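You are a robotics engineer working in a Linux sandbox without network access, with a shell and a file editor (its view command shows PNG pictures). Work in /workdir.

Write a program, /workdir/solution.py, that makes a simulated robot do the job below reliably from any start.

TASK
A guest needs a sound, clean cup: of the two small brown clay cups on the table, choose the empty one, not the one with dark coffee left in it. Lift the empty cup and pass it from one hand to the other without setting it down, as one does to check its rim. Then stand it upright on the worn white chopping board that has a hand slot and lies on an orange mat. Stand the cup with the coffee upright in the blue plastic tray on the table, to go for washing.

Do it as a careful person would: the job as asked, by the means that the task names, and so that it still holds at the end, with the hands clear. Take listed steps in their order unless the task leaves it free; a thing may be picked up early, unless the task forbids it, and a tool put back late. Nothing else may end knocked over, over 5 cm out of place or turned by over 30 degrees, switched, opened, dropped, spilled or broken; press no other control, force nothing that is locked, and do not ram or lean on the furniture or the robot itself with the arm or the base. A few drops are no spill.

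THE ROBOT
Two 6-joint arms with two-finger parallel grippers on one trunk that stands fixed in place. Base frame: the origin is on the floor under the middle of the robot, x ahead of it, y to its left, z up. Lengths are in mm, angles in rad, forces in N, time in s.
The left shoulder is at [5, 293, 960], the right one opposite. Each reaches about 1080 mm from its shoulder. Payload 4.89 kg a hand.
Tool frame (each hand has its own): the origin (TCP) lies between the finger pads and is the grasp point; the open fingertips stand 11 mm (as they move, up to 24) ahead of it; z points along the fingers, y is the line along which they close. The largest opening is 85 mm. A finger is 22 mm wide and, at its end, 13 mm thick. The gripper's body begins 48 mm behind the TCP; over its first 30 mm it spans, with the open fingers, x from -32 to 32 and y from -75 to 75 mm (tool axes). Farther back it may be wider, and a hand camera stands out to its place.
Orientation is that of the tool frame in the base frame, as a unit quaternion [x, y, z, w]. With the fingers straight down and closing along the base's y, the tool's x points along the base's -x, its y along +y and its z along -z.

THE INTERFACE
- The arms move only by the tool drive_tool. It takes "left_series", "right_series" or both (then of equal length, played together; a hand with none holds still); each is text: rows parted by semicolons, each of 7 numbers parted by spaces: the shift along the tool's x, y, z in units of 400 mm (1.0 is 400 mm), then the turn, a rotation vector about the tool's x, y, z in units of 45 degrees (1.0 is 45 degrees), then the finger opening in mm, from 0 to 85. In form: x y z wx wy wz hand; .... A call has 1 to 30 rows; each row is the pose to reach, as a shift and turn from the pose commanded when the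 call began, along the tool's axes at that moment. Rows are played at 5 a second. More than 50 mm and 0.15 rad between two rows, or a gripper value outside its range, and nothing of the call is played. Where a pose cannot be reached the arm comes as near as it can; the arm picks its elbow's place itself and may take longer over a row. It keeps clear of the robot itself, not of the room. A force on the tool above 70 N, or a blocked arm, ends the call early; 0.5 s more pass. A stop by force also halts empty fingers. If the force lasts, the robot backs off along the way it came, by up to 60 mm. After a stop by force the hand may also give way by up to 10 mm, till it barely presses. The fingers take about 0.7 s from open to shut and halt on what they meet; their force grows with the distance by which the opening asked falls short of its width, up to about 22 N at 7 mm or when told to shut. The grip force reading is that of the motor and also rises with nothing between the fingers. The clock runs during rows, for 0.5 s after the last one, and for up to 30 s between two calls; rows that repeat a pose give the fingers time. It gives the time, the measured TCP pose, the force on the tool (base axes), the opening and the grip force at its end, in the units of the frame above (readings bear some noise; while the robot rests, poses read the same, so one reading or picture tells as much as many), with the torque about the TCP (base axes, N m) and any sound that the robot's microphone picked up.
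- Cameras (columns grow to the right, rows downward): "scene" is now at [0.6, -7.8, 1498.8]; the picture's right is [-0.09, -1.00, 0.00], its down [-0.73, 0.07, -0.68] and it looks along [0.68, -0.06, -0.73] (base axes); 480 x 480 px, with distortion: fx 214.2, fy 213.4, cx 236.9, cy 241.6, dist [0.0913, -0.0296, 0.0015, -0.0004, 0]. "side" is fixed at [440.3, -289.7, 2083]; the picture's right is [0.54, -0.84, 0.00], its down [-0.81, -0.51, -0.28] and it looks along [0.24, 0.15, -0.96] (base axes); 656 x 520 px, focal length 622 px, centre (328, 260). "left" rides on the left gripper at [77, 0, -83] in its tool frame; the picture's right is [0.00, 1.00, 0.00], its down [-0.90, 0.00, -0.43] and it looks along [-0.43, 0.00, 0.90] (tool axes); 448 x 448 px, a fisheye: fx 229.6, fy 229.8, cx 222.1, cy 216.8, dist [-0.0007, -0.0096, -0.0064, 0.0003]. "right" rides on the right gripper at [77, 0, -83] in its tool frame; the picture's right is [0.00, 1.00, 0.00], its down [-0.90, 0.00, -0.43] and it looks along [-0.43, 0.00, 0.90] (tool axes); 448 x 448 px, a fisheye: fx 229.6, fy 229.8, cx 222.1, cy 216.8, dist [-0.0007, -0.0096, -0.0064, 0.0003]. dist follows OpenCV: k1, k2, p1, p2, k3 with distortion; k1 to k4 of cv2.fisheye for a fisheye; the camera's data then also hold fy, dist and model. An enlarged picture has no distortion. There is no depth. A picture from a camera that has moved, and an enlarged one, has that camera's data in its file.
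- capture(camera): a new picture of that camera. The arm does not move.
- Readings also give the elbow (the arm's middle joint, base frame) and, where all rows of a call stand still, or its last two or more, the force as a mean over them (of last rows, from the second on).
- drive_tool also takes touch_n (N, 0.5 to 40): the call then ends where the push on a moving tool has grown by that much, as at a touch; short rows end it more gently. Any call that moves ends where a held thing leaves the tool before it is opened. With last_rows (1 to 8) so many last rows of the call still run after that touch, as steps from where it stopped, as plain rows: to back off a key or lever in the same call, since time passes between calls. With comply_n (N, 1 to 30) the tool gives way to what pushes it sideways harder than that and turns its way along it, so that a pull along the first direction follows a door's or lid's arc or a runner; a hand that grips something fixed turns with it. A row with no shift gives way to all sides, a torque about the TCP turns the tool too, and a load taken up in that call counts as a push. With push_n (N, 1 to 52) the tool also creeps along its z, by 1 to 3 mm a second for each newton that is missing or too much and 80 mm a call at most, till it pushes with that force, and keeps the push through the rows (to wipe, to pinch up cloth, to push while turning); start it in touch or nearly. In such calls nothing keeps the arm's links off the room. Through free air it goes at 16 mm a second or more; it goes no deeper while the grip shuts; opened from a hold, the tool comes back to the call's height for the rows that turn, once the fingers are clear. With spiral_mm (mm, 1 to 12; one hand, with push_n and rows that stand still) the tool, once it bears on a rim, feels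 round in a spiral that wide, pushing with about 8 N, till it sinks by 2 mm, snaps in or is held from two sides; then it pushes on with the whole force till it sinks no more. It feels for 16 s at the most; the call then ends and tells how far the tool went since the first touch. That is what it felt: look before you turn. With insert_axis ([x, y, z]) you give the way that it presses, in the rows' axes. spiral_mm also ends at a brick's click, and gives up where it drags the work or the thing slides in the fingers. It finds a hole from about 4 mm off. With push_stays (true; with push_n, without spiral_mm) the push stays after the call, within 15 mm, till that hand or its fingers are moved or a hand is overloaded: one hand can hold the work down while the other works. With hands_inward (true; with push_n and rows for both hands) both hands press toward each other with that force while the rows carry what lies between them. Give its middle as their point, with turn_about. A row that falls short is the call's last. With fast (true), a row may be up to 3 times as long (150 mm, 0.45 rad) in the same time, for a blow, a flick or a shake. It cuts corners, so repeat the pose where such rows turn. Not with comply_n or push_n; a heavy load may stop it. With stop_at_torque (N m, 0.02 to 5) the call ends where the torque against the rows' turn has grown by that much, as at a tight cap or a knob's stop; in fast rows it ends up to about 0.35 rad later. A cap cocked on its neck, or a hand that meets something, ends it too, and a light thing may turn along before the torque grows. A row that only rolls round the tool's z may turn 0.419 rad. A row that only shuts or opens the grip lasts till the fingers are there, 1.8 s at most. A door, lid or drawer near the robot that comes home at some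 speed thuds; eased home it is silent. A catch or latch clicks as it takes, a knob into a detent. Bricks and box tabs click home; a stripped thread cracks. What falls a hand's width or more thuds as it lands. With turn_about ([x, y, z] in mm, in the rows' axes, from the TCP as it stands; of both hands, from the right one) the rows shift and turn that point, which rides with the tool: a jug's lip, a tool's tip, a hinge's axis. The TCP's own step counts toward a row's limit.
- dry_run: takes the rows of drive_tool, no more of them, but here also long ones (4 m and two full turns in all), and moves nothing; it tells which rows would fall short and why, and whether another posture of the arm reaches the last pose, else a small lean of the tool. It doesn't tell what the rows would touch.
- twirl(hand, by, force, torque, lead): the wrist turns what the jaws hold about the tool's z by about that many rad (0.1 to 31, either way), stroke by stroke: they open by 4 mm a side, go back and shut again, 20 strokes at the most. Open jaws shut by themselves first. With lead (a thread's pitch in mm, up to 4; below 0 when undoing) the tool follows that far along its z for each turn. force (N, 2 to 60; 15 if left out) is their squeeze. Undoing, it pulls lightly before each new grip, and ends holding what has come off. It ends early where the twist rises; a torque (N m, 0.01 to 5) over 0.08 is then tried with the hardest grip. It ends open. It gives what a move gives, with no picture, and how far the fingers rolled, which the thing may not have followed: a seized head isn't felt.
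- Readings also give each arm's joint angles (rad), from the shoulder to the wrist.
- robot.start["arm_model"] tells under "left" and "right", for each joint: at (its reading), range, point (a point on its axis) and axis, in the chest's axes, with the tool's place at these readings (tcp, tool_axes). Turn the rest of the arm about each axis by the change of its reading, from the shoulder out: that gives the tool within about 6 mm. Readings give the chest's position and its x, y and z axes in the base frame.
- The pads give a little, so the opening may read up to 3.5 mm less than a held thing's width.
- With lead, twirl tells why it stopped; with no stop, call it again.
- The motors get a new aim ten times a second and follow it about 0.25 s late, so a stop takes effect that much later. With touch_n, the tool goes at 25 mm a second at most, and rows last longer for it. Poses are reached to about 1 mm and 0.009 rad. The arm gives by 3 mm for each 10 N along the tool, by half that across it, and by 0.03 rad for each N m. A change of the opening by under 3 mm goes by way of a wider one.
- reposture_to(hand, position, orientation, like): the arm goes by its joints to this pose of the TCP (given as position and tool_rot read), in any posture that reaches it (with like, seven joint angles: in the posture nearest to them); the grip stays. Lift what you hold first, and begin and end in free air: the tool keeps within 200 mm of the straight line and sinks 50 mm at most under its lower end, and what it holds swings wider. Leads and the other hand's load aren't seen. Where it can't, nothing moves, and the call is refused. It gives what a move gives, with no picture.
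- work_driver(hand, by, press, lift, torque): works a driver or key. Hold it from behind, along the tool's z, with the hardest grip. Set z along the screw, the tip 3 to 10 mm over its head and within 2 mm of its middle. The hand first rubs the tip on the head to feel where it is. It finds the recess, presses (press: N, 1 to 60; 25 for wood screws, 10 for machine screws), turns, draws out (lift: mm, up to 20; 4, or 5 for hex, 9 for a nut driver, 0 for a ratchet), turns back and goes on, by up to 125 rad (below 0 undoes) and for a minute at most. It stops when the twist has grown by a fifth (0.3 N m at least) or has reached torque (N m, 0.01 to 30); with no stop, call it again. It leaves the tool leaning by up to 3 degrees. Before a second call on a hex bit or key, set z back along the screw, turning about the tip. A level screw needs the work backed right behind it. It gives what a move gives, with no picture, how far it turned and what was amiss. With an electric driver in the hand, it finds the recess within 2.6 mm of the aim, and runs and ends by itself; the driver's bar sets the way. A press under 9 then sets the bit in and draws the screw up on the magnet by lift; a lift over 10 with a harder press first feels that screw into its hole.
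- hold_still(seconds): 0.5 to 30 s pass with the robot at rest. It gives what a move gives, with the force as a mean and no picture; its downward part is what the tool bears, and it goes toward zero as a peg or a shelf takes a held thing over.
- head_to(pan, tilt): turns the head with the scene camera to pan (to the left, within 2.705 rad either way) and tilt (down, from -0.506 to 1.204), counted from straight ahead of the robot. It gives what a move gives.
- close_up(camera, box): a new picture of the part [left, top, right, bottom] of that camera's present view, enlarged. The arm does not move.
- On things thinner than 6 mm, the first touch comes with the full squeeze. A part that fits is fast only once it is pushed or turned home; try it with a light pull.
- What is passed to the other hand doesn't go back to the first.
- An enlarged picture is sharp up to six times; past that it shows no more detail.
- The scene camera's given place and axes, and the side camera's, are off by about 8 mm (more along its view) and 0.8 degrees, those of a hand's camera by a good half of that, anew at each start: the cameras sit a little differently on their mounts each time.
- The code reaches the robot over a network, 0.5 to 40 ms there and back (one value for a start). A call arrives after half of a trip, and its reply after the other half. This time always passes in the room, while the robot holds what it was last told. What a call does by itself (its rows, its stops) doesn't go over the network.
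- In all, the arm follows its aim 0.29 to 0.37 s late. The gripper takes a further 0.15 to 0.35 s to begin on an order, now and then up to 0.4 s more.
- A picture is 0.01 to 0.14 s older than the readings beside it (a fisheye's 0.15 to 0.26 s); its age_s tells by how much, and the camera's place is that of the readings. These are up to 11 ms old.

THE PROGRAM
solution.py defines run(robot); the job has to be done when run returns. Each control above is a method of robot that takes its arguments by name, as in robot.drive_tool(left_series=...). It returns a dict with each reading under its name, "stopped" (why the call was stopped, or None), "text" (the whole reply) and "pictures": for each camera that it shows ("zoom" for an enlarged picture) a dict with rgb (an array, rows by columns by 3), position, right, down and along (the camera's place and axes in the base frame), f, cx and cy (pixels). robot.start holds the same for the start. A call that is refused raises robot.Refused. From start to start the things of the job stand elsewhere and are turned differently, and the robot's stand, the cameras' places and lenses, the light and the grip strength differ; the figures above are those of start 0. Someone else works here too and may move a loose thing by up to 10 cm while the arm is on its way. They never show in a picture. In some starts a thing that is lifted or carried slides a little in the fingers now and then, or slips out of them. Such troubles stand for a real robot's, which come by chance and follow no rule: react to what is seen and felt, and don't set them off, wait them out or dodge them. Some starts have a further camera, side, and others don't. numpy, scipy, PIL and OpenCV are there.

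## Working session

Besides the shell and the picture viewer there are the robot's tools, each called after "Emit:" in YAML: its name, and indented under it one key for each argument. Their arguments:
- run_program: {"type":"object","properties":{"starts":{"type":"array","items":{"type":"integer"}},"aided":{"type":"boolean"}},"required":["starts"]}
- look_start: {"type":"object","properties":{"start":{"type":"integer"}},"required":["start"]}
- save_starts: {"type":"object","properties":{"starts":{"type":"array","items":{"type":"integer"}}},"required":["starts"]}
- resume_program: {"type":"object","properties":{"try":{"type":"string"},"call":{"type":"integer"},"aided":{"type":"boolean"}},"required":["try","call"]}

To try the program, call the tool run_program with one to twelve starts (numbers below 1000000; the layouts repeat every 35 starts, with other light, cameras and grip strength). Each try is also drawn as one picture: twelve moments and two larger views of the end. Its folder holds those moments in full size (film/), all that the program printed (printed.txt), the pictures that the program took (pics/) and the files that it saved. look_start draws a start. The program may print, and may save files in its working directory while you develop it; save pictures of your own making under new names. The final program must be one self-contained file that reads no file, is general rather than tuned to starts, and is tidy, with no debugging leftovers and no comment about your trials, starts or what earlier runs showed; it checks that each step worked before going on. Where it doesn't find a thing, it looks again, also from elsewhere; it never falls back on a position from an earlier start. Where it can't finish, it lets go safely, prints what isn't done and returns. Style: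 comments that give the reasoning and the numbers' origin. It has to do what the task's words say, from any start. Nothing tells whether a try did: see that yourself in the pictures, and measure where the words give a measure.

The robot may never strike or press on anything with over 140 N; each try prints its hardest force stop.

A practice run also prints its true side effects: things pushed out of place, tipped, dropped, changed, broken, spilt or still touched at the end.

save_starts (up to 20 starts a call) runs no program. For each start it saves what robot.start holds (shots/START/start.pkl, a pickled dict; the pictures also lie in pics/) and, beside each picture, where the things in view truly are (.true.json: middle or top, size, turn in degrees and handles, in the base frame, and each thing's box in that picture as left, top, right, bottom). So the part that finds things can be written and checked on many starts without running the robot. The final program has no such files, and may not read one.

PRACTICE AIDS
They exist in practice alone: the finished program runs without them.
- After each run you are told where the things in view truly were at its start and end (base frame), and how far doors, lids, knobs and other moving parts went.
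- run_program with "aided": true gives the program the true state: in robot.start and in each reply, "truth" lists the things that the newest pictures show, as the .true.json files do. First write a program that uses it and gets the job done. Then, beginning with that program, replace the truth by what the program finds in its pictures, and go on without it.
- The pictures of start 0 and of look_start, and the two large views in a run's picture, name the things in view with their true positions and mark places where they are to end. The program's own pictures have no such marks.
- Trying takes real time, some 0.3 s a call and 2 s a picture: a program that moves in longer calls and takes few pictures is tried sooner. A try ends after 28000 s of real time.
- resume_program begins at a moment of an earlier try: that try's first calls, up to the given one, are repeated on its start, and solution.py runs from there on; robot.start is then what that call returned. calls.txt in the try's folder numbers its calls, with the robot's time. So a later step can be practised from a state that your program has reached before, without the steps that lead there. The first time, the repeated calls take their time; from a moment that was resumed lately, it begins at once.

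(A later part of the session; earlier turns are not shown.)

```bash
cd /workdir && sed -n 1,420p dev/main.py
```

```text
"""Pass the empty clay cup from hand to hand onto the board; stand the coffee cup in the tray.

The cups are wider (104 mm) than the grippers open (85 mm), so a hand pinches the wall: one
finger inside, one outside, leaning as the wall flares. Things are found by fitting outlines
of known size to the pictures. Lengths are in mm, angles in degrees, forces in N.
"""
import cv2
import numpy as np
from scipy.spatial.transform import Rotation

UP = np.array([0.0, 0.0, 1.0])
SIDE = {"left": 1, "right": -1}
EMPTY, COFFEE = "empty cup", "coffee cup"

# The table top, and the part of it (middle, half sizes) that the arms can work on.
TABLE_Z = 900.0
ZONE_MIDDLE, ZONE_HALF = np.array([700.0, 0.0]), np.array([280.0, 780.0])

# The cup, as measured in side and top views. Its lip is a round bead on a ring; the cup's
# frame sits in the middle of that ring, z up.
RING_R, BEAD = 48.3, 3.2
LIP_R, LIP_Z = RING_R + BEAD, 49.0
FOOT_R = 33.0
WALL_LEAN = 20.0        # the wall's flare: pads leaning so hold the cup level
WALL_WIDTHS = (3, 13)   # grip readings on the wall: 6 to 9 thick, less the pads' give
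COFFEE_DEPTH = 26.0     # the coffee's surface lies this far under the ring
COFFEE_R = 36.0
# Lip scores, the share of the outline that fits: a cup shows over half of it even among
# fingers and shadows, while a wider clay plate can lend it one arc, about 0.4.
CUP_SEEN, CUP_SURE = 0.47, 0.56
# Likewise half of the board or the tray fits with a cup on it; glare or a mere glimpse gets 0.4.
STAND_SEEN = 0.45

# The pinch. The fingertips stand 24 ahead of the TCP when shut. They go as deep as they can,
# since a deep grip outlasts a slide: nearly the pad's 37 mm, but short of the coffee.
TIP = 24.0
DEPTH = {EMPTY: 32.0, COFFEE: 25.0}
LEAST_DEPTH = 11.0      # with less than this left, the cup is put down and gripped anew
MOST_TILT = 20.0        # likewise at this tilt; the coffee would reach the lip at 30
AJAR = 32.0             # leaves 12 of play on each side of the wall
HOVER = 25.0            # fingertips this far over the rim for the last look
# Two hands on opposite walls would meet at the knuckles. Swung this far about their
# closing axes, one back and one forward, they pass each other.
SWING = 18.0

# A cup that slips tips about the pinch till its foot, 80 away, lands: from 15 up that is 11
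# degrees, which spills nothing. So the cups travel this far over whatever is under them.
CLEARANCE = {EMPTY: 25.0, COFFEE: 15.0}
PASSING_HEIGHT = 65.0   # for the hand-over the cup is plainly in the air, over its own height
LEG = 110.0             # the grip is checked after about this much of the way

ROUNDS = 12             # three do the job; the rest are for setbacks


class Setback(Exception):
    """A step didn't work out; the hands are freed and the table is looked at again."""


# ---------------------------------------------------------------- geometry

class Pose:
    """A frame, or a stack of frames: origin p, axes as the columns of R."""

    def __init__(self, p, R=np.eye(3)):
        self.p, self.R = np.asarray(p, float), np.asarray(R, float)

    def __mul__(self, other):
        return Pose(self.p + (self.R @ other.p[..., None])[..., 0], self.R @ other.R)

    def inverse(self):
        back = np.swapaxes(self.R, -1, -2)
        return Pose(-(back @ self.p[..., None])[..., 0], back)

    def turn(self, vectors):
        """Rows of directions given in this frame, in the outer frame."""
        return vectors @ np.swapaxes(self.R, -1, -2)

    def place(self, points):
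        """Rows of points given in this frame, in the outer frame."""
        return self.turn(points) + self.p[..., None, :]

    def shifted(self, by):
        return Pose(self.p + by, self.R)

    def backed(self, by):
        """A tool pose drawn back along its fingers."""
        return self.shifted(-by * self.R[:, 2])

    def tilt(self):
        return np.degrees(np.arccos(np.clip(self.R[2, 2], -1, 1)))


def nudge(x):
    """The pose for a shift and a rotation vector (six numbers, or rows of six)."""
    x = np.asarray(x, float)
    return Pose(x[..., :3], Rotation.from_rotvec(x[..., 3:], degrees=True).as_matrix())


def unit(v):
    return v / (np.linalg.norm(v, axis=-1, keepdims=True) + 1e-9)


def heading(angle):
    angle = np.radians(angle)
    return np.stack([np.cos(angle), np.sin(angle), 0 * angle], axis=-1)


def circle(count):
    return heading(np.arange(count) * 360 / count)


def apart(a, b):
    """Distance as seen from above."""
    return np.linalg.norm(a[..., :2] - b[..., :2], axis=-1)


def eased(count):
    """Shares of a way for rows that start and end softly; two more rows let the arm settle."""
    return (1 - np.cos(np.pi * np.minimum(np.arange(1, count + 3) / count, 1))) / 2


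def pinch(hand, bearing, swing, depth):
    """The tool's pose in the cup's frame for a pinch of the wall at this bearing."""
    out, lean = heading(bearing), np.radians(WALL_LEAN)
    z = -(np.cos(lean) * UP + np.sin(lean) * out)
    y = SIDE[hand] * (np.cos(lean) * out - np.sin(lean) * UP)
    middle = RING_R * out + BEAD * UP + z * depth / 2
    # The swing turns about the middle of the gripped part, so the pads stay square on the wall.
    return (Pose(middle, np.column_stack([np.cross(y, z), y, z]))
            * nudge([0, 0, 0, 0, swing, 0])).backed(TIP - depth / 2)


def bearing_of(tool, cup):
    """Where on the cup the tool is, as a bearing in the cup's frame."""
    x, y, _ = (cup.inverse() * tool.backed(-TIP / 2)).p
    return np.degrees(np.arctan2(y, x))


def levelled(cup):
    """The cup's frame turned upright the shortest way."""
    return Pose(cup.p, Rotation.align_vectors([UP], [cup.R[:, 2]])[0].as_matrix() @ cup.R)


def downward(x, y, z):
    """Fingers straight down, the hand camera on the robot's side of them."""
    return Pose([x, y, z], np.diag([-1.0, 1.0, -1.0]))


def parked(hand):
    """250 over the table and out to the side: clear of all, and out of the scene camera's way."""
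    return downward(540, 540 * SIDE[hand], TABLE_Z + 250)


# ---------------------------------------------------------------- vision

class View:
    """A picture in which points of the base frame can be looked up."""

    def __init__(self, picture, gains=1.0):
        self.lens = picture
        self.pose = Pose(picture["position"],
                         np.column_stack([picture[k] for k in ("right", "down", "along")]))
        rgb = np.array(picture["rgb"], np.float32)
        # In bright light red clips first, which turns clay yellow. Where green isn't near its
        # top too, red is raised toward the wood's 1.7 times green, but by a fifth at most.
        red, green, top = rgb[..., 0], rgb[..., 1], max(rgb[..., 0].max(), 225)
        clipped = ramp(red / top, 0.93, 0.97) * ramp(green / top, 0.9, 0.8)
        red += clipped * np.clip(1.7 * green - red, 0, red / 5)
        self.rgb = rgb * np.float32(gains)

    def pixels(self, points):
        """OpenCV's camera models; rays far outside the picture are held at its outside."""
        lens, k = self.lens, self.lens.get("dist")
        x, y, z = np.moveaxis((points - self.pose.p) @ self.pose.R, -1, 0)
        if lens.get("model") == "fisheye":
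            r = np.hypot(x, y) + 1e-9
            angle = np.minimum(np.arctan2(r, z), 1.4)
            s = angle * np.polyval([*k[::-1], 1.0], angle ** 2) / r
            u, v = x * s, y * s
        else:
            u, v = (np.clip(w / np.maximum(z, 1e-3), -1.4, 1.4) for w in (x, y))
            if k is not None:
                r2 = u * u + v * v
                s = np.polyval([k[4], k[1], k[0], 1.0], r2)
                u, v = (u * s + 2 * k[2] * u * v + k[3] * (r2 + 2 * u * u),
                        v * s + 2 * k[3] * u * v + k[2] * (r2 + 2 * v * v))
        return lens["cx"] + lens["f"] * u, lens["cy"] + lens.get("fy", lens["f"]) * v

    def colours(self, points):
        """The colours at rows of points; black outside the picture."""
        u, v = (np.atleast_2d(w).astype(np.float32) for w in self.pixels(points))
        return cv2.remap(self.rgb, u, v, cv2.INTER_LINEAR)


def ramp(value, zero_at, one_at):
    return np.clip((value - zero_at) / (one_at - zero_at), 0, 1)


def white_balance(picture, camera):
    """Gains that undo a camera's colour cast, which may be a fifth in red against green.

    The bottom of each picture shows the robot's own dark grey: its shoulders, or the gripper's
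    body, which faces the brown floor and so is a little warmer even in neutral light.
    """
    height, width, _ = picture["rgb"].shape
    grey = picture["rgb"][-height // 24:, width // 3:-width // 3].mean(axis=(0, 1)) + 1
    neutral = [1.045, 1, 0.985] if camera == "scene" else [1.12, 1, 0.945]
    return np.clip(neutral * (grey[1] / grey), 0.7, 1.4)


def warmth(rgb):
    """Over 0.2 on wood and clay, 0.06 on the board, -0.08 on the tray; 0 where they are bleached."""
    return (rgb[..., 0] - rgb[..., 2]) / (rgb.sum(-1) + 30)


def hue(rgb):
    """0 for red, 1 for yellow: clay has 0.3, the wood 0.4 to 0.55; grey is drawn toward 0.6.

    Neither shade nor a white highlight changes it, so the whole glazed cup reads alike.
    """
    r, g, b = np.moveaxis(rgb, -1, 0)
    grey = 0.02 * (r + g + b) + 1
    return np.clip((g - b + 0.6 * grey) / (np.maximum(r - b, 0) + grey), 0, 1)


def clayness(rgb):
    """1 on clay, with 0.06 of hue allowed for colour casts; 0 on wood, red things and grey."""
    return ramp(np.abs(hue(rgb) - 0.3), 0.11, 0.06) * ramp(warmth(rgb), 0.08, 0.14)


def best_fit(score, reach, first=2000, rounds=16, count=200, keep=24):
    """The nudge within +-reach that scores best, by differential evolution.

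    score(rows, coarse) rates many nudges at once. coarse falls from 1 to 0: edges are first
    sought in a wide band, which finds them from afar, then in a narrow one, which is exact.
    """
    rng = np.random.default_rng(0)
    x = rng.uniform(-1, 1, (first, 6)) * reach
    x[0] = 0
    for k in range(rounds):
        best = x[np.argsort(-score(x, max(0.0, 1 - k / (rounds - 6))))[:keep]]
        a, b, c = best[rng.integers(keep, size=(3, count))]
        bred = (a + best[0]) / 2 if k > 3 else a
        bred = bred + rng.uniform(0.3, 1.0, (count, 1)) * (b - c)
        bred += rng.normal(size=bred.shape) * reach * 0.04 * 0.78 ** k
        x = np.vstack([best, np.clip(bred, -reach, reach)])
    return best[0]


def mount_error(view, tool):
    """How a hand camera really sits, and the fit's score, from its view of the open fingers.

    The pads' outline is known in the tool frame (22 wide, 6.5 thick, tips 11 ahead of the
    TCP, 85 apart) and shows dark against the table, whose glare eats 1 mm of the tips.
    """
    w = 42.6
    corners = np.array([(-11, w, -20), (-11, w, 10), (10, w, 10), (10, w + 6.5, 10), (10, w + 6.5, 3)])
    points = np.vstack([a + np.linspace(0.15, 0.85, 7)[:, None] * (b - a)
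                        for a, b in zip(corners[:-1], corners[1:])])
    out = np.repeat([(-0.7, -0.7, 0), (0, -1, 0), (0.7, 0, 0.7), (0, 1, 0)], 7, axis=0)
    points, out = (np.vstack([v, v * [1, -1, 1]]) for v in (points, out))
    reach = np.array([10, 10, 20, 1, 1, 1.0])   # over three times the stated mounting errors

    def score(x, coarse):
        seen_as, gap = view.pose * nudge(x).inverse() * view.pose.inverse() * tool, 0.6 + 2.5 * coarse
        dark, light = (view.colours(seen_as.place(points + s * gap * out)).max(-1) for s in (-1, 1))
        return np.tanh((light - dark) / 120).mean(-1) - 0.02 * ((x / reach) ** 2).sum(-1)

    x = best_fit(score, reach)
    return nudge(x), score(x[None], 0.3)[0]


def lip_score(view, cups, gap, out):
    """0 to 1 for each cup: how much of its lip's outline lies on an edge with clay inside.

    out holds the directions of the ring's points to use; gap is the band's half width.
    """
    ring = cups.place(RING_R * out)
    ray = unit(ring - view.pose.p)
    across = unit(np.cross(ray, cups.turn(np.cross(UP, out))))
    along = np.cross(ray, across)
    inner, outer, ahead, behind = (view.colours(ring + BEAD * across + gap * step)
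                                   for step in (-across, across, along, -along))
    # Against the table the hue changes, against the cup's own wall only the shade. Each is
    # counted in units of about twice the wood's grain.
    change = np.abs(inner - outer).sum(-1)
    edge = np.hypot((hue(outer) - hue(inner)) / 0.09, change / (inner + outer + 10).sum(-1) / 0.43)
    # An edge that crosses the outline is something else's, and so is that of a black finger.
    edge *= ramp(np.abs(ahead - behind).sum(-1) / (change + 10), 1, 0)
    return (clayness(inner) * ramp(outer.max(-1), 25, 55) * np.tanh(edge)).mean(-1)


def fit_cup(views, guess, reach, pivot=None, pull=0.0, out=circle(64)):
    """The cup's pose and score. The guess is nudged in the pivot's frame, and pulls back."""
    reach, pivot = np.array(reach, float), pivot or guess
    local = pivot.inverse() * guess
    # The narrowest band is 1.3 pixels, but no less than the hand-made lip is out of round.
    fine = [max(1.1, 1.3 * np.linalg.norm(v.pose.p - guess.p) / v.lens["f"]) for v in views]

    def match(x, coarse):
        cups = pivot * nudge(x) * local
        return np.mean([lip_score(v, cups, gap + 5 * coarse, out) for v, gap in zip(views, fine)], axis=0)

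    x = best_fit(lambda x, coarse: match(x, coarse) - pull * ((x / (reach + 1e-6)) ** 2).sum(-1),
                 reach, first=1500 if reach[3:].any() else 300)
    return pivot * nudge(x) * local, match(x[None], 0.3)[0]


def cup_candidates(view, middle, half, most):
    """The likeliest places of standing cups in an area, best first."""
    grid = np.mgrid[-half[0]:half[0]:6.0, -half[1]:half[1]:6.0].reshape(2, -1).T + middle[:2]
    grid = np.column_stack([grid, np.full(len(grid), TABLE_Z + LIP_Z + 3)])
    score = np.concatenate([lip_score(view, Pose(part), 6.0, circle(32))
                            for part in np.array_split(grid, len(grid) // 4000 + 1)])
    found = []
    while len(found) < most and score.max() > 0.25:
        found.append(grid[score.argmax()])
        score[apart(grid, found[-1]) < 1.5 * LIP_R] = 0
    return found


def contents(view, cup):
    """Which cup it is (None if the near wall hides that), and a bonus for the cup's score."""
    eye = (cup.inverse() * Pose(view.pose.p)).p

    def in_sight(radii):
        """Rings at the coffee's level, as far as they show 7 inside the cup's mouth."""
        spots = np.vstack([r * circle(48) for r in radii]) - COFFEE_DEPTH * UP
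        at_lip = spots + (eye - spots) * COFFEE_DEPTH / (COFFEE_DEPTH + eye[2])
        return spots[np.linalg.norm(at_lip, axis=1) < 38]

    spots = in_sight([8, 16, 24, 30])
    if len(spots) < 30:
        return None, 0.0
    # Red less blue: shaded clay keeps 0.6 of the lip's, coffee 0.1, be it black or mirroring
    # grey. A dark finger may cover half of the spot, hence a percentile over the median.
    spot, lip = (view.colours(cup.place(p))[0] @ [1, 0, -1] for p in (spots, RING_R * circle(48)))
    if np.percentile(spot, 60) > 0.38 * np.median(lip):
        return EMPTY, 0.0
    # In shade and before other clay things the lip is faint, but the coffee's edge stays sharp.
    # Grey food on a clay plate matches it by a third at most.
    edge = in_sight([COFFEE_R])
    coffee, wall = (view.colours(cup.place(edge * [k, k, 1]))[0] for k in (0.78, 1.22))
    return COFFEE, 0.2 * ramp(np.mean(clayness(wall) * ramp(warmth(coffee), 0.16, 0.1)), 0.4, 0.9)


class Stand:
    """A rectangular thing that a cup is to stand on or in."""

    def __init__(self, name, size, edge_height, floor_height, warmths):
        self.name, self.half, self.warmths = name, np.array(size) / 2, warmths
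        self.edge_z, self.floor_z = TABLE_Z + edge_height, TABLE_Z + floor_height
        self.pose = None

    def margin(self, points):
        """How far points lie inside the outline; below 0 outside."""
        return np.min(self.half - np.abs((points - self.pose.p) @ self.pose.R)[..., :2], axis=-1)

    def fit(self, view, guess, reach, warmths, others=()):
        """The pose and score of the outline: own colour inside it, wood outside, off the others.

        Dark and clay-coloured points (hands, cups, the floor) count neither way.
        """
        t = np.linspace(-0.9, 0.9, 10)
        edge = np.array([(s, v, 0) for s in (-1, 1) for v in t] + [(v, s, 0) for s in (-1, 1) for v in t])
        out = np.trunc(edge)
        edge = edge * [*self.half, 0]
        fill = np.vstack([edge[::2] * 0.7, edge[1::4] * 0.3])

        def evidence(points):
            rgb = view.colours(points)
            warm, lit = warmth(rgb), rgb.max(-1) > 100
            own, wood = (warm > warmths[0]) & (warm < warmths[1]), (warm > 0.2) & (hue(rgb) > 0.39)
            return (lit * (1.0 * own - wood)).mean(-1)

        def score(x, coarse):
            poses, gap = guess * nudge(x), 5 + 25 * coarse
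            return (evidence(poses.place(edge - gap * out)) + evidence(poses.place(fill))
                    - evidence(poses.place(edge + gap * out))) / 3 - sum(s.margin(poses.p) > 0 for s in others)

        x = best_fit(score, np.array(reach, float), first=4000 if max(reach) > 20 else 300)
        return guess * nudge(x), score(x[None], 0.3)[0]

    def search(self, view, others):
        """Look for it, by its own colour, all over the work zone; True if it is found."""
        middle = Pose([*ZONE_MIDDLE, self.edge_z])
        pose, score = self.fit(view, middle, [*ZONE_HALF, 0, 0, 0, 90], self.warmths, others)
        if score > STAND_SEEN:
            self.pose = pose
        return score > STAND_SEEN

    def follow(self, view, gain):
        """Find it near its last place, with a hand camera; True if it is in view.

        The last place is given up for one that scores more by the gain. Close to, the camera
        bleaches the tray, so all that is pale counts as its own colour.
        """
        pale = (-1.0, 0.15)
        stay = self.fit(view, self.pose, [8, 8, 0, 0, 0, 1], pale)[1]
        pose, score = self.fit(view, self.pose, [130, 130, 0, 0, 0, 90], pale)
        if score > max(stay + gain, STAND_SEEN):
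            self.pose = pose
        return max(score, stay) > 0.25


# ---------------------------------------------------------------- the robot

class Rig:
    """The robot's arms and cameras, in poses of the base frame."""

    def __init__(self, robot):
        self.robot, self.reading = robot, robot.start
        self.opening = dict.fromkeys(SIDE, 85.0)
        self.mount, self.gains = {}, {}

    def tool(self, hand):
        return Pose(self.reading[hand + "_position"],
                    Rotation.from_quat(self.reading[hand + "_tool_rot"]).as_matrix())

    def width(self, hand):
```

```bash
cd /workdir && sed -n 420,922p dev/main.py
```

```text
    def width(self, hand):
        return self.reading[hand + "_grip_width"]

    def holds(self, hand):
        return self.opening[hand] == 0 and self.width(hand) > WALL_WIDTHS[0]

    def way(self, hand, goal):
        """The shift and rotation vector (rad) from the tool to goals, in the tool's axes."""
        step = self.tool(hand).inverse() * goal
        return np.concatenate([step.p, Rotation.from_matrix(step.R).as_rotvec()], axis=-1)

    def series(self, rows):
        """For each hand its rows of ways, as the robot's text."""
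        units = np.repeat([400, np.pi / 4], 3)
        return {hand + "_series": ";".join(" ".join(f"{v:.5f}" for v in [*way / units, self.opening[hand]])
                                           for way in ways) for hand, ways in rows.items()}

    def drive(self, rows, **options):
        self.reading = self.robot.drive_tool(**self.series(rows), **options)
        return self.reading["stopped"]

    def play(self, rows):
        stopped = self.drive(rows)
        if stopped:
            raise Setback(f"a move was stopped ({stopped})")

    def reaches(self, hand, goal):
        rows = {hand: np.outer([0.25, 0.5, 0.75, 1], self.way(hand, goal))}
        return "every row is in reach" in self.robot.dry_run(**self.series(rows))["text"]

    def move(self, goals, speed=140.0, within=8.0):
        """Go straight to the goals and stand still for the next picture."""
        for _ in range(4):
            ways = {hand: self.way(hand, goal) for hand, goal in goals.items()}
            # Rows play at 5 a second. Easing makes the longest 1.6 times the mean, so a mean of
            # 28 mm or 0.085 rad stays under the limits; what 28 rows can't cover is left over.
            need = max(max(np.linalg.norm(w[:3]) / (speed / 5), np.linalg.norm(w[3:]) / 0.085)
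                       for w in ways.values())
            shares = eased(int(np.clip(np.ceil(need), 2, 28))) * 28 / max(need, 28)
            self.play({hand: np.outer(shares, way) for hand, way in ways.items()})
            left = [self.way(hand, goal) for hand, goal in goals.items()]
            miss = max(max(np.linalg.norm(w[:3]), 100 * np.linalg.norm(w[3:])) for w in left)
            if miss < within:
                return
        if miss > 8:
            raise Setback(f"a pose was missed by {miss:.0f} mm")

    def feel(self, hand, goal, speed, force):
        """Creep to the goal; True if a touch (or the loss of the load) ended the move."""
        way = self.way(hand, goal)
        need = max(np.linalg.norm(way[:3]) / (speed / 5), np.linalg.norm(way[3:]) / 0.05)
        count = int(np.clip(np.ceil(need), 2, 28))
        shares = np.minimum(np.arange(1, count + 2) / count, 1)
        return bool(self.drive({hand: np.outer(shares, way)}, touch_n=force))

    def fingers(self, hand, opening):
        """Six still rows cover the gripper's delay (0.75 s at most) and most of its stroke."""
        self.opening[hand] = opening
        self.drive({hand: np.zeros((6, 6))})

    def view(self, camera):
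        picture = self.robot.capture(camera=camera)["pictures"][camera]
        # A camera keeps its cast, so its first picture settles the gains.
        view = View(picture, self.gains.setdefault(camera, white_balance(picture, camera)))
        if camera in self.mount:
            view.pose = view.pose * self.mount[camera]
        return view

    def enlarged(self, scene, point):
        """A close-up from the scene camera of about 260 mm round a point."""
        u, v = scene.pixels(point)
        half = 130 * scene.lens["f"] / np.linalg.norm(point - scene.pose.p)
        u, v = np.clip([u, v], half, np.array(scene.rgb.shape[1::-1]) - half - 1)
        box = [int(u - half), int(v - half), int(u + half), int(v + half)]
        return View(self.robot.close_up(camera="scene", box=box)["pictures"]["zoom"], self.gains["scene"])


# ---------------------------------------------------------------- the job

class Job:
    def __init__(self, robot):
        self.rig = Rig(robot)
        # Sizes, the heights of the outline and of the floor over the table, the range of warmth.
        # Both ranges take in bleached white; the board, which is sought first, is told by its size.
        self.board = Stand("chopping board", (450, 270), 11, 11, (-0.035, 0.15))
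        self.tray = Stand("tray", (310, 290), 29, 4, (-1.0, 0.025))
        self.goal = {EMPTY: self.board, COFFEE: self.tray}
        self.cups = {}      # where each cup was last seen standing
        self.held = {}      # for each hand that holds a cup: the cup's pose in the tool frame
        self.tray_home = None       # where the tray stood before a cup came near enough to shove it
        self.passed = False
        self.todo = [EMPTY, COFFEE]

    # ---- the table

    def floor_under(self, point):
        """The height of what a cup stands on there."""
        return max([TABLE_Z] + [s.floor_z for s in self.goal.values() if s.pose and s.margin(point) > 0])

    def standing(self, point):
        return Pose([*point[:2], self.floor_under(point) + LIP_Z])

    def ground(self, kind, points):
        """The height of the tallest thing that this cup would meet over each point."""
        near = FOOT_R + 22      # twice the error of a fitted outline, added to the foot
        z = np.full(len(points), TABLE_Z)
        for stand in self.goal.values():
            margin = stand.margin(points)
            # The tray's wall, rim and rounded foot together, is 15 wide.
            z = np.maximum(z, np.select([margin > near + 15, margin > -near], [stand.floor_z, stand.edge_z]))
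        for other in (cup for k, cup in self.cups.items() if k != kind):
            z = np.maximum(z, (apart(points, other.p) < 2 * LIP_R + 12) * (other.p[2] + BEAD))
        return z

    def shoved(self):
        """Whether the tray is out of place: 50 is allowed, and two fits may differ by 30."""
        return self.tray_home is not None and apart(self.tray.pose.p, self.tray_home) > 40

    def arrived(self, kind):
        """Whether the cup stands upright and wholly inside its goal, clear of the tray's wall."""
        cup = self.cups.get(kind)
        room = 60 if self.shoved() else 20      # for the fingers that are to draw the tray back
        return (cup is not None and (kind == COFFEE or self.passed) and cup.tilt() < 8
                and self.goal[kind].margin(cup.p) > LIP_R + room)

    # ---- looking

    def calibrate(self):
        """Correct the hand cameras, which sit up to 12 mm off, by the view of their fingers."""
        rig, shots = self.rig, {hand: [] for hand in SIDE}
        # Something dark behind a finger spoils the fit (0.75 when clear); elsewhere it is gone.
        for shift in ([0, 0, 0], [60, 0, 0], [60, -120, 0]):
            hands = [hand for hand in SIDE if hand not in rig.mount]
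            if not hands:
                return
            rig.move({h: parked(h).shifted(np.multiply(shift, [1, SIDE[h], 1])) for h in hands})
            for hand in hands:
                shots[hand].append(mount_error(rig.view(hand), rig.tool(hand)))
                error, score = max(shots[hand], key=lambda shot: shot[1])
                if score > 0.62 or len(shots[hand]) == 3:
                    rig.mount[hand] = error

    def identify(self, view, point):
        """(score, kind, pose) of the cup at rest near a point."""
        guess, eye = self.standing(point), view.pose.p
        # The camera's errors shift the cup along the line of sight by up to 6% from afar.
        distance = np.linalg.norm(guess.p - eye)
        sight = Pose(guess.p, Rotation.align_vectors([guess.p - eye], [UP])[0].as_matrix())
        cup, score = fit_cup([view], guess, [14, 14, 0.06 * distance, 0, 0, 0], sight, 0.01)
        ray = cup.p - eye
        at_rest = Pose(eye + ray * (guess.p[2] - eye[2]) / ray[2])
        if score < CUP_SURE and any(abs(s.margin(point)) < LIP_R for s in self.goal.values() if s.pose):
            # A cup that slipped may lean on the tray's wall or the board's edge.
            leaning, better = fit_cup([view], guess, [25, 25, 20, 28, 28, 0], pull=0.01)
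            if better > max(score + 0.15, CUP_SURE):
                cup, at_rest, score = leaning, leaning, better
        kind, bonus = contents(view, cup)
        return score + bonus, kind, at_rest

    def survey(self):
        """Find the board, the tray and the cups; in doubt, look again from elsewhere."""
        rig, stands, best, seen_at = self.rig, list(self.goal.values()), {}, {}

        def lacking(least):
            return ([stand.name for stand in stands if stand not in seen_at]
                    + [kind for kind in self.goal if best.get(kind, [0])[0] < least])

        def look(view, middle, half, enlarge):
            for stand in stands:
                if stand not in seen_at and stand.search(view, seen_at):
                    seen_at[stand] = stand.pose.p
            for point in cup_candidates(view, middle, half, 5):
                if lacking(CUP_SURE):
                    score, kind, cup = self.identify(rig.enlarged(view, point) if enlarge else view, point)
                    if kind and score > best.get(kind, [CUP_SEEN])[0]:
                        best[kind] = score, cup, enlarge

        rig.move({hand: parked(hand) for hand in SIDE})
        for pan in (0.0, 0.4, -0.4):
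            if lacking(CUP_SURE):
                rig.reading = rig.robot.head_to(pan=pan, tilt=0.7)      # 0.7 rad centres the table
                look(rig.view("scene"), ZONE_MIDDLE, ZONE_HALF, True)
        for hand in SIDE:
            for y in (120, 400):
                if lacking(CUP_SURE):
                    rig.move({hand: downward(620, y * SIDE[hand], TABLE_Z + 280)})
                    look(rig.view(hand), rig.tool(hand).p, (280, 300), False)
            if apart(rig.tool(hand).p, parked(hand).p) > 20:
                rig.move({hand: parked(hand)})
        if lacking(CUP_SEEN):
            raise Setback("not found: " + ", ".join(lacking(CUP_SEEN)))

        # At a slant and from a metre away, the scene camera's 0.8 degrees shift places by tens
        # of mm. So the hands look down on board and tray from a third as far (60 short of their
        # middles, to spare reach), and their two corrections give that of the cups between them.
        stands.sort(key=lambda stand: stand.pose.p[1])
        under = dict(zip(("right", "left"), stands))
        rig.move({hand: downward(s.pose.p[0] - 60, s.pose.p[1], TABLE_Z + 240) for hand, s in under.items()})
        for hand, stand in under.items():
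            stand.follow(rig.view(hand), 0.0)
        right, left = (stand.pose.p - seen_at[stand] for stand in stands)
        for kind, (_, cup, from_afar) in best.items():
            share = ramp(cup.p[1], *(seen_at[stand][1] for stand in stands))
            self.cups[kind] = cup.shifted(from_afar * (right + share * (left - right)))

    def sight(self, hand, kind):
        """Find a standing cup with the hand camera: it may be moved by 100, and misjudged by 25."""
        view, last, found = self.rig.view(hand), self.cups[kind].p, []
        for point in cup_candidates(view, last, (125, 125), 3):
            score, seen, cup = self.identify(view, point)
            if seen == kind and score > CUP_SEEN and apart(cup.p, last) < 125:
                # Seen from low down, a plate further off can pass for a cup, so nearness counts too.
                found.append((score - apart(cup.p, last) / 600, cup))
        if found:
            self.cups[kind] = max(found, key=lambda match: match[0])[1]
        return bool(found)

    def check_grip(self, hand, views):
        """Measure how the cup sits in the hand now; gives its pose in the base frame."""
        if not self.rig.holds(hand):
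            raise Setback(f"the cup is no longer in the {hand} hand")
        tool = self.rig.tool(hand)
        # Leave out the part of the lip that the fingers hide; else the fit shrinks away from it.
        x, y, _ = self.held[hand].place(RING_R * circle(64)).T
        options = dict(pivot=tool.backed(-TIP / 2), out=circle(64)[(x > 18) | (np.abs(y) > 60)], pull=0.05)
        # Between the pads it can slide (tool x, z), swivel (about y) and sag (about x). A fit
        # is good to 5 mm, so the known pose is only given up for a clearly better one.
        cup = tool * self.held[hand]
        stay = fit_cup(views, cup, [3, 3, 4, 2, 2, 0], **options)[1]
        moved, score = fit_cup(views, cup, [14, 3, 28, 30, 35, 0], **options)
        if max(score, stay) < 0.35:
            raise Setback(f"the cup in the {hand} hand can't be made out")
        if score > stay + 0.05:
            cup, self.held[hand] = moved, tool.inverse() * moved
        tips = cup.inverse() * tool.backed(-TIP)
        if BEAD - tips.p[2] < LEAST_DEPTH or cup.tilt() > MOST_TILT:
            raise Setback(f"the cup has slid too far in the {hand} hand")
        return cup

    # ---- handling

    def choose_pinch(self, hand, kind, swing):
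        """A pinch that has room and is in reach. The far side, where tall things stand, is never used.

        The empty cup is best taken near the hand's own side, where the hand-over needs it; the
        coffee cup from the robot's side, which keeps the wrist farthest from what is behind it.
        """
        cup, liked = self.cups[kind], 120 if kind == EMPTY else 180

        def cost(angle):
            # The outer finger and its knuckle reach 135 from the cup's axis at a cup's height,
            # 25 to each side; the fingertip comes down near the table 65 from the axis.
            finger = cup.p + np.outer([55, 75, 95, 115, 135], heading(SIDE[hand] * angle))
            crowding = sum(max(0, LIP_R + 45 - apart(finger, other.p).min())
                           for k, other in self.cups.items() if k != kind)
            crowding += max(0, 30 - np.abs(self.tray.margin(finger[:2])).min())
            return crowding + abs(angle - liked) / 10

        for angle in sorted(range(75, 226, 15), key=cost):
            grip = pinch(hand, SIDE[hand] * angle, swing, DEPTH[kind])
            if self.rig.reaches(hand, cup * grip):
                return grip
        raise Setback(f"the {kind} is out of the {hand} hand's reach")

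    def approach(self, hand, kind, swing):
        """Hover over the wall till two looks agree: someone may be moving the cup."""
        rig, hover = self.rig, DEPTH[kind] + HOVER
        rig.opening[hand] = AJAR
        grip, chosen_at = self.choose_pinch(hand, kind, swing), self.cups[kind].p
        back = hover + 60
        for _ in range(9):
            before = self.cups[kind]
            rig.move({hand: (before * grip).backed(back)})
            if not self.sight(hand, kind):
                if back > hover + 100:
                    break
                back += 60      # a wider view, in which the fingers hide less
                continue
            cup = self.cups[kind]
            if back == hover and apart(cup.p, before.p) < 4:
                return cup, grip
            back = hover
            if apart(cup.p, chosen_at) > 30:
                grip, chosen_at = self.choose_pinch(hand, kind, swing), cup.p
                back = hover + 40   # the hand may have to swing round to another side
        raise Setback(f"the {hand} camera found no {kind} at rest")

    def take(self, hand, cup, grip):
        """From the hover pose, lower the fingers astride the wall and shut them."""
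        rig = self.rig
        if rig.feel(hand, cup * grip, 20.0, 2.0) and np.linalg.norm(rig.way(hand, cup * grip)[:3]) > 5:
            raise Setback(f"the {hand} fingers met something on the way down")
        rig.move({hand: cup * grip}, within=2.0)
        rig.fingers(hand, 0.0)
        if not WALL_WIDTHS[0] < rig.width(hand) < WALL_WIDTHS[1]:
            raise Setback(f"the {hand} fingers missed the cup's wall")
        self.held[hand] = rig.tool(hand).inverse() * cup

    def hold_at(self, hand, point, turn=0.0, speed=60.0):
        """Bring the held cup's frame to a point, level and turned by this much."""
        cup = levelled(self.rig.tool(hand) * self.held[hand])
        there = Pose(point, nudge([0, 0, 0, 0, 0, turn]).R @ cup.R)
        self.rig.move({hand: there * self.held[hand].inverse()}, speed)

    def pick(self, hand, kind, swing, height):
        """Pinch the cup and lift it this far over all that is near."""
        cup, grip = self.approach(hand, kind, swing)
        self.take(hand, cup, grip)
        self.hold_at(hand, [*cup.p[:2], self.ground(kind, cup.p[None])[0] + height + LIP_Z], speed=50.0)
        self.check_grip(hand, [self.rig.view(hand)])

    def meeting_place(self):
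        """The nearest spot that both hands reach well, over the table and off the coffee cup."""
        start = self.cups[EMPTY].p
        # No nearer to the robot than the cup or the board's middle, so surely over the table.
        near = min(start[0], self.board.pose.p[0] - 40, 670)
        spots = [np.array([x, y, TABLE_Z + PASSING_HEIGHT + LIP_Z])
                 for x in np.linspace(near, 680, 4) for y in range(-60, 61, 20)]
        return min(spots, key=lambda s: apart(s, start) + 3 * max(0, 170 - apart(s, self.cups[COFFEE].p)))

    def hand_over(self, giver, taker):
        """The taker pinches the opposite wall; only then does the giver let go."""
        rig, hover, place = self.rig, DEPTH[EMPTY] + HOVER, self.meeting_place()
        cup = rig.tool(giver) * self.held[giver]
        turn = 90 * SIDE[giver] - bearing_of(rig.tool(giver), Pose(cup.p))
        self.hold_at(giver, place, (turn + 180) % 360 - 180, 90.0)
        if self.check_grip(giver, [rig.view(giver)]).tilt() > 5:
            self.hold_at(giver, place)

        rig.opening[taker] = AJAR
        cup = rig.tool(giver) * self.held[giver]
        for back in (hover + 25, hover, hover, hover, hover):
            grip = pinch(taker, bearing_of(rig.tool(giver), cup) + 180, SWING, DEPTH[EMPTY])
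            aimed = cup * grip
            rig.move({taker: aimed.backed(back)})
            cup = self.check_grip(giver, [rig.view(giver), rig.view(taker)])
            if back == hover and np.linalg.norm((cup * grip).p - aimed.p) < 4:
                break
        else:
            raise Setback("the cup doesn't stay still in the hand")
        self.take(taker, cup, grip)
        self.check_grip(taker, [rig.view(taker), rig.view(giver)])

        rig.fingers(giver, AJAR)
        self.passed = rig.holds(taker)
        self.withdraw(giver)
        rig.move({giver: parked(giver)})

    def leg(self, hand, kind, to):
        """Carry the cup toward a point, low over the ground, and stop where that is flat."""
        rig = self.rig
        cup = rig.tool(hand) * self.held[hand]
        length = apart(cup.p, to)
        along = np.linspace(0, length, int(length / 5) + 2)
        points = cup.p + np.outer(along / length, [*(to - cup.p)[:2], 0])
        # Up and down go at 45 degrees, which keeps the flaring wall clear as well as the foot.
        ground = self.ground(kind, points)
        rise = np.max(ground - np.abs(along[:, None] - along), axis=1)
        flat = rise == [self.floor_under(point) for point in points]
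        # Stop before each climb too: a cup that has sagged would catch on the obstacle.
        stops = flat & ((along > LEG) | (along > 25) & ~np.append(flat[1:], True))
        end = along[stops].min(initial=length)
        heights = np.maximum(rise + CLEARANCE[kind] + LIP_Z, cup.p[2] - along)
        if heights[0] > cup.p[2] + 5 or cup.tilt() > 4:
            self.hold_at(hand, [*cup.p[:2], heights[0]])
            cup = rig.tool(hand) * self.held[hand]

        # A wrist that leans away from the robot costs 100 of reach, so it is swung round sideways.
        ahead, aside, _ = -rig.tool(hand).R[:, 2]
        turn = np.copysign(np.degrees(np.arctan2(max(ahead, 0), abs(aside))), aside)
        # 14 mm a row is 70 mm/s; eased, that tilts the coffee by under 3 degrees.
        shares = eased(int(np.clip(np.ceil(max(end / 14, abs(turn) / 4)), 5, 28)))
        path = np.column_stack([np.interp(end * shares, along, v) for v in (*points.T[:2], heights)])
        cups = Pose(path, nudge(np.outer(shares, [0, 0, 0, 0, 0, turn])).R @ cup.R)
        if self.tray_home is None and self.tray.margin(path).max() > -LIP_R:
            self.tray_home = self.tray.pose.p
        rig.play({hand: rig.way(hand, cups * self.held[hand].inverse())})

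    def lower(self, hand):
        """Set the held cup down where it is; True once it bears on something."""
        rig = self.rig
        cup = rig.tool(hand) * self.held[hand]
        down = Pose(self.standing(cup.p).p, levelled(cup).R) * self.held[hand].inverse()
        # A slide may bring the foot down sooner than reckoned, so all of it goes by touch:
        # 3 N is about the cup's weight. The last part is slow, and reaches 20 too far.
        if rig.tool(hand).p[2] > down.p[2] + 30 and rig.feel(hand, down.shifted(12 * UP), 25.0, 3.0):
            return True
        return rig.feel(hand, down.shifted(-20 * UP), 10.0, 3.0)

    def withdraw(self, hand):
        """Draw the open fingers out along the wall, to 45 over the rim."""
        self.held.pop(hand, None)
        self.rig.move({hand: self.rig.tool(hand).backed(DEPTH[EMPTY] + 45)}, 60.0)

    def deliver(self, hand, kind):
        """Stand the held cup in the middle of its goal, which may be moved meanwhile."""
        rig, stand = self.rig, self.goal[kind]
        for _ in range(14):
            view = rig.view(hand)
            cup = self.check_grip(hand, [view])
            in_view, to = stand.follow(view, 0.1), stand.pose.p
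            if apart(cup.p, to) < 25:
                break
            # Tall things stand beyond the goals, so a cup that is far out is first drawn back.
            far_out = cup.p[0] > to[0] + 60 and stand.margin(cup.p) < -LIP_R
            self.leg(hand, kind, np.array([to[0] + 30, *cup.p[1:]]) if far_out else to)
        else:
            in_view = False
        if not in_view:
            raise Setback(f"the {stand.name} isn't under the {kind}")
        if not self.lower(hand):
            raise Setback(f"the {kind} didn't touch down")
        self.cups[kind] = self.standing((rig.tool(hand) * self.held[hand]).p)
        rig.fingers(hand, AJAR)
        self.withdraw(hand)
        if not (self.sight(hand, kind) and self.arrived(kind)):
            raise Setback(f"the {kind} doesn't stand on the {stand.name}")

    def put_tray_back(self, hand):
        """Hook the shut fingers behind the tray's wall and draw it back to where it stood.

        A cup that sags on its way over the wall shoves the light tray with about 1 N, too little
        to be felt in time.
        """
        rig, tray = self.rig, self.tray
        # Pulled in line with its middle, the tray doesn't turn. The tips go down 38 inside the
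        # outline, to 8 over the floor; their half width and the wall leave them 15 of play.
        back = self.tray_home - tray.pose.p
        hook = tray.pose.p + back * np.min((tray.half - 38) / (np.abs(back @ tray.pose.R)[:2] + 1e-6))
        hook = downward(*hook[:2], tray.floor_z + 8 + TIP)
        rig.opening[hand] = 0.0
        rig.move({hand: hook.backed(70)})
        if rig.feel(hand, hook, 25.0, 3.0):
            raise Setback("the fingers met something over the tray")
        # With the cup in it the tray drags with 3 N; at 10 it has run into something.
        blocked = rig.feel(hand, hook.shifted(back + 15 * unit(back)), 25.0, 10.0)
        rig.move({hand: rig.tool(hand).shifted(-15 * unit(back)).backed(80)}, 60.0)
        if blocked:
            raise Setback("the tray met something on its way back")

    def free_hands(self):
        """After a setback: draw empty hands out, then set down what is still held."""
        rig = self.rig
        rig.reading = rig.robot.hold_still(seconds=1.0)     # till a sliding cup has come to rest
        # Of two hands on the cup, the one that had it first has the proven grip.
        keeper = next((hand for hand in self.held if rig.holds(hand)), None)
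        for hand in sorted(SIDE, key=lambda h: h == keeper):
            if hand == keeper:
                self.lower(hand)
            if rig.tool(hand).p[2] < TABLE_Z + 200:
                rig.fingers(hand, AJAR)
                self.withdraw(hand)

    # ---- the steps in order

    def next_step(self):
        """Get the next cup from where it stands to its goal; after the cups, see to the tray."""
        # The hand on the board's side ends with the empty cup. The other starts with it.
        giver, taker = sorted(SIDE, key=lambda h: SIDE[h] * (self.board.pose.p - self.tray.pose.p)[1])
        if not self.todo:
            self.put_tray_back(giver)
            return
        kind = self.todo[0]
        hand = taker if kind == EMPTY else giver
        if kind == EMPTY and not self.passed:
            self.pick(giver, kind, -SWING, PASSING_HEIGHT)
            self.hand_over(giver, taker)
        else:       # once passed, the empty cup stays with the second hand
            self.pick(hand, kind, 0.0, CLEARANCE[kind])
        self.deliver(hand, kind)
        self.todo.remove(kind)

    def work(self):
        """Each round looks at the table and does the first step that isn't done."""
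        # A fit or a path that degenerates (ValueError) must not leave a cup hanging in the hand.
        troubles, tangled = (Setback, self.rig.robot.Refused, ValueError), False
        for rounds_left in range(ROUNDS, -1, -1):
            try:
                if tangled:
                    self.free_hands()
                    tangled = False
                self.calibrate()
                self.survey()
                self.todo = [kind for kind in (EMPTY, COFFEE) if not self.arrived(kind)]
                if not (rounds_left and (self.todo or self.shoved())):
                    return
                self.next_step()
            except troubles as trouble:
                print("Setback:", trouble)
                tangled = True


def run(robot):
    job = Job(robot)
    job.work()
    if not job.passed:
        print("Not done: the empty cup wasn't passed from hand to hand.")
    for kind in job.todo:
        print(f"Not done: the {kind} isn't known to stand on the {job.goal[kind].name}.")
    if job.shoved():
        print("Not done: the tray was shoved and isn't back in its place.")
    elif not job.todo:
        print("Done.")
```

```bash
cd /workdir && cat dev/lg.py; cat dev/shove.py; grep -n -i -E "stand|tray|board" runs/029_start112/printed.txt | cut -c1-200 | head -60
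```

```text
import sys,re,glob
# short digest of a run's log
for r in sys.argv[1:]:
    for d in sorted(glob.glob(r)):
        L=open(d+'/log.txt').read().split('\n'); print('==',d,[l for l in L if l.startswith('    #')][-1].split()[:2])
        ids=[l for l in L if l.startswith('  id')]; 
        def err(l): return [float(x) for x in re.search(r'err \[([^\]]*)\]',l).group(1).split()] if 'err [' in l else [0,0,0]
        t=[float(l.split('q')[-1]) for l in ids if sum(x*x for x in err(l))<55**2]; f=[float(l.split('q')[-1]) for l in ids if sum(x*x for x in err(l))>=55**2]
        g=[l for l in L if l.startswith('  grip ')]
        print('  true q',sorted(t)[:3],'false q',sorted(f)[-2:],'grip err max %.0f'%max([sum(x*x for x in err(l))**.5 for l in g] or [0]),'min depth',min([int(re.search(r'depth (-?\d+)',l).group(1)) for l in g] or [0]),
          'max tilt',max([int(x) for l in L if l.startswith('    #') for x in re.findall(r'\]t(\d+)',l)] or [0]),'stand err %.0f'%max([sum(x*x for x in err(l))**.5 for l in L if l.startswith('  stand') and 'search' not in l] or [0]))
        for l in L:
            if l.startswith('!!') or 'sound' in l: print('  ',l[:170])

# ================= forced shove (development only): one crossing is flown under the tray's rim
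_H = {'done': False, 'drop': False}
_leg0 = Job.leg
def _leg(s, hand, kind, to):
    cup = s.rig.tool(hand) * s.held[hand]
    if kind == COFFEE and not _H['done'] and s.tray.margin(cup.p) > -100 and to[1] < cup.p[1] - 100:
        _H['done'] = True; L('## shove'); z = s.tray.edge_z; s.tray.edge_z = 901.0; f = s.tray.floor_z; s.tray.floor_z = 900.0
        s.hold_at(hand, [*cup.p[:2], 960.0])
        global LEG
        old, LEG = LEG, _H['len']
        try: _leg0(s, hand, kind, to)
        finally: s.tray.edge_z = z; s.tray.floor_z = f; LEG = old
        if _H['drop']: s.rig.reading = s.rig.robot.drive_tool(**{hand + '_series': ';'.join(f'0 0 0 0 0 0 {w}' for w in (16, 16, 16, 0, 0, 0))})
    else: _leg0(s, hand, kind, to)
Job.leg = _leg
_run3 = run
def run(robot):
    x = int([t for t in robot.start['truth'] if 'cup' in t['name']][0]['centre'][0])
    _H['drop'] = x % 2 == 0; _H['len'] = 180.0 if x % 3 else 130.0; print('shove', _H)
    _run3(robot)
```

```bash
cd /workdir && grep -n -E "^  stand|^!!|^##" runs/029_start112/log.txt | cut -c1-200 | head -70; echo; grep -n -E "^  stand|^!!|^##" runs/029_start3152/log.txt | cut -c1-200 | head -70
```

```text
9:  stand chopping board [763.3 397.3 911. ] err [39.3 24.3] q0.67 search
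10:  stand tray [ 660.6 -357.3  929. ] err [-24.4   3.7] q0.76 search
14:  stand tray [ 690.  -359.1  929. ] err [5.  1.9] q0.75 0.64
15:  stand chopping board [723.8 373.8 911. ] err [-0.2  0.8] q0.97 0.35
46:  stand chopping board [723.8 373.8 911. ] err [-0.2  0.8] q0.25 0.24
49:  stand chopping board [723.8 373.8 911. ] err [-0.2  0.8] q0.16 0.18
52:  stand chopping board [723.8 373.8 911. ] err [-0.2  0.8] q0.24 0.24
55:  stand chopping board [723.8 373.8 911. ] err [-0.2  0.8] q0.47 0.51
58:  stand chopping board [723.8 373.8 911. ] err [-0.2  0.8] q0.64 0.63
67:  stand chopping board [763.4 397.4 911. ] err [39.4 24.4] q0.62 search
68:  stand tray [ 660.2 -357.2  929. ] err [-24.8   3.8] q0.76 search
72:  stand tray [ 677.8 -357.4  929. ] err [-7.2  3.6] q0.71 0.70
73:  stand chopping board [722.  373.4 911. ] err [-2.   0.4] q0.91 0.26
91:  stand tray [ 677.8 -357.4  929. ] err [-7.2  3.6] q0.09 0.01
94:  stand tray [ 677.8 -357.4  929. ] err [-7.2  3.6] q0.13 0.09
97:  stand tray [ 677.8 -357.4  929. ] err [-7.2  3.6] q0.23 0.24
98:## shove
103:  stand tray [ 677.8 -357.4  929. ] err [ 10.8 145.6] q0.31 0.16
106:  stand tray [ 677.8 -357.4  929. ] err [ 15.8 182.6] q0.29 0.02
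115:  stand chopping board [763.8 398.5 911. ] err [39.8 25.5] q0.62 search
116:  stand tray [ 646.2 -546.2  929. ] err [-15.8  -2.2] q0.64 search
120:  stand tray [ 647.2 -543.6  929. ] err [-14.8   0.4] q0.66 0.64
121:  stand chopping board [721.9 374.2 911. ] err [-2.1  1.2] q0.91 0.29
137:  stand tray [ 647.2 -543.6  929. ] err [-14.8   0.4] q0.33 0.17
140:  stand tray [ 647.2 -543.6  929. ] err [-14.8   0.4] q0.50 0.41
143:  stand tray [ 668.1 -542.3  929. ] err [6.1 1.7] q0.57 0.39
152:  stand chopping board [764.2 398.2 911. ] err [40.2 25.2] q0.62 search
153:  stand tray [ 630.7 -534.   929. ] err [-31.3  10. ] q0.62 search
157:  stand tray [ 658.5 -546.3  929. ] err [-3.5 -2.3] q0.61 0.60
158:  stand chopping board [721.7 372.5 911. ] err [-2.3 -0.5] q0.92 0.29
168:  stand chopping board [764.1 397.2 911. ] err [40.1 24.2] q0.62 search
169:  stand tray [ 656.4 -358.9  929. ] err [-25.6   5.1] q0.68 search
173:  stand tray [ 656.4 -358.9  929. ] err [-25.6   5.1] q0.68 0.68
174:  stand chopping board [721.  372.3 911. ] err [-3.  -0.7] q0.92 0.27

13:  stand chopping board [741.4 413.9 911. ] err [-32.6  -9.1] q0.92 search
14:  stand tray [ 731.9 -353.5  929. ] err [-18.1   6.5] q0.80 search
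18:  stand tray [ 753.7 -363.   929. ] err [ 3.7 -3. ] q0.72 0.64
19:  stand chopping board [776.9 421.9 911. ] err [ 2.9 -1.1] q0.72 0.29
50:  stand chopping board [776.9 421.9 911. ] err [ 2.9 -1.1] q0.26 0.26
53:  stand chopping board [776.9 421.9 911. ] err [ 2.9 -1.1] q0.23 0.17
56:  stand chopping board [776.9 421.9 911. ] err [ 2.9 -1.1] q0.31 0.23
59:  stand chopping board [776.9 421.9 911. ] err [ 2.9 -1.1] q0.45 0.43
62:  stand chopping board [776.9 421.9 911. ] err [ 2.9 -1.1] q0.61 0.61
71:  stand chopping board [742.2 413.  911. ] err [-31.8 -10. ] q0.90 search
72:  stand tray [ 731.5 -354.9  929. ] err [-18.5   5.1] q0.78 search
76:  stand tray [ 731.5 -354.9  929. ] err [-18.5   5.1] q0.70 0.74
77:  stand chopping board [774.7 422.3 911. ] err [ 0.7 -0.7] q0.64 0.22
93:  stand tray [ 731.5 -354.9  929. ] err [-18.5   5.1] q0.36 0.23
94:## shove
99:  stand tray [ 731.5 -354.9  929. ] err [-30.5 113.1] q0.43 0.16
103:  stand tray [ 731.5 -354.9  929. ] err [-36.5 193.1] q0.29 -0.03
112:  stand chopping board [741.9 413.  911. ] err [-32.1 -10. ] q0.90 search
113:  stand tray [ 753.  -550.9  929. ] err [-16.    3.1] q0.75 search
117:  stand tray [ 763.2 -556.8  929. ] err [-5.8 -2.8] q0.75 0.73
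118:  stand chopping board [776.  419.3 911. ] err [ 2.  -3.7] q0.59 0.21
134:  stand tray [ 763.2 -556.8  929. ] err [-5.8 -2.8] q0.28 0.20
137:  stand tray [ 763.2 -556.8  929. ] err [-5.8 -2.8] q0.57 0.52
140:  stand tray [ 763.2 -556.8  929. ] err [-5.8 -2.8] q0.52 0.56
149:  stand chopping board [741.5 407.4 911. ] err [-32.5 -15.6] q0.96 search
150:  stand tray [ 752.3 -544.1  929. ] err [-16.7   9.9] q0.69 search
154:  stand tray [ 765.3 -557.   929. ] err [-3.7 -3. ] q0.76 0.70
155:  stand chopping board [775.2 423.  911. ] err [1.2 0. ] q0.47 0.34
165:  stand chopping board [742.1 413.3 911. ] err [-31.9  -9.7] q0.90 search
166:  stand tray [ 719.1 -353.   929. ] err [-18.9   7. ] q0.73 search
170:  stand tray [ 719.1 -353.   929. ] err [-18.9   7. ] q0.63 0.67
171:  stand chopping board [776.9 420.5 911. ] err [ 2.9 -2.5] q0.61 0.25
```

```bash
cd /workdir && cmp dev/main.py solution.py && python3 -c "
import random
random.seed(5)
L=list(range(35)); random.shuffle(L)
S=[35*random.randint(600,20000)+l for l in L+[L[0]]]
for i in range(3): print(S[12*i:12*i+12])
"; awk 'length>110' solution.py | wc -l; awk '{ if (length>m) m=length } END {print m}' solution.py
```

```text
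[211216, 211933, 352784, 380708, 249129, 639445, 255859, 229348, 246795, 460522, 363671, 45724]
[435227, 496829, 211353, 188096, 323540, 95723, 401608, 366615, 693227, 24862, 408551, 96720]
[376471, 428543, 372020, 572387, 383165, 232897, 572904, 562969, 222986, 86367, 314806, 47241]
1
111
```

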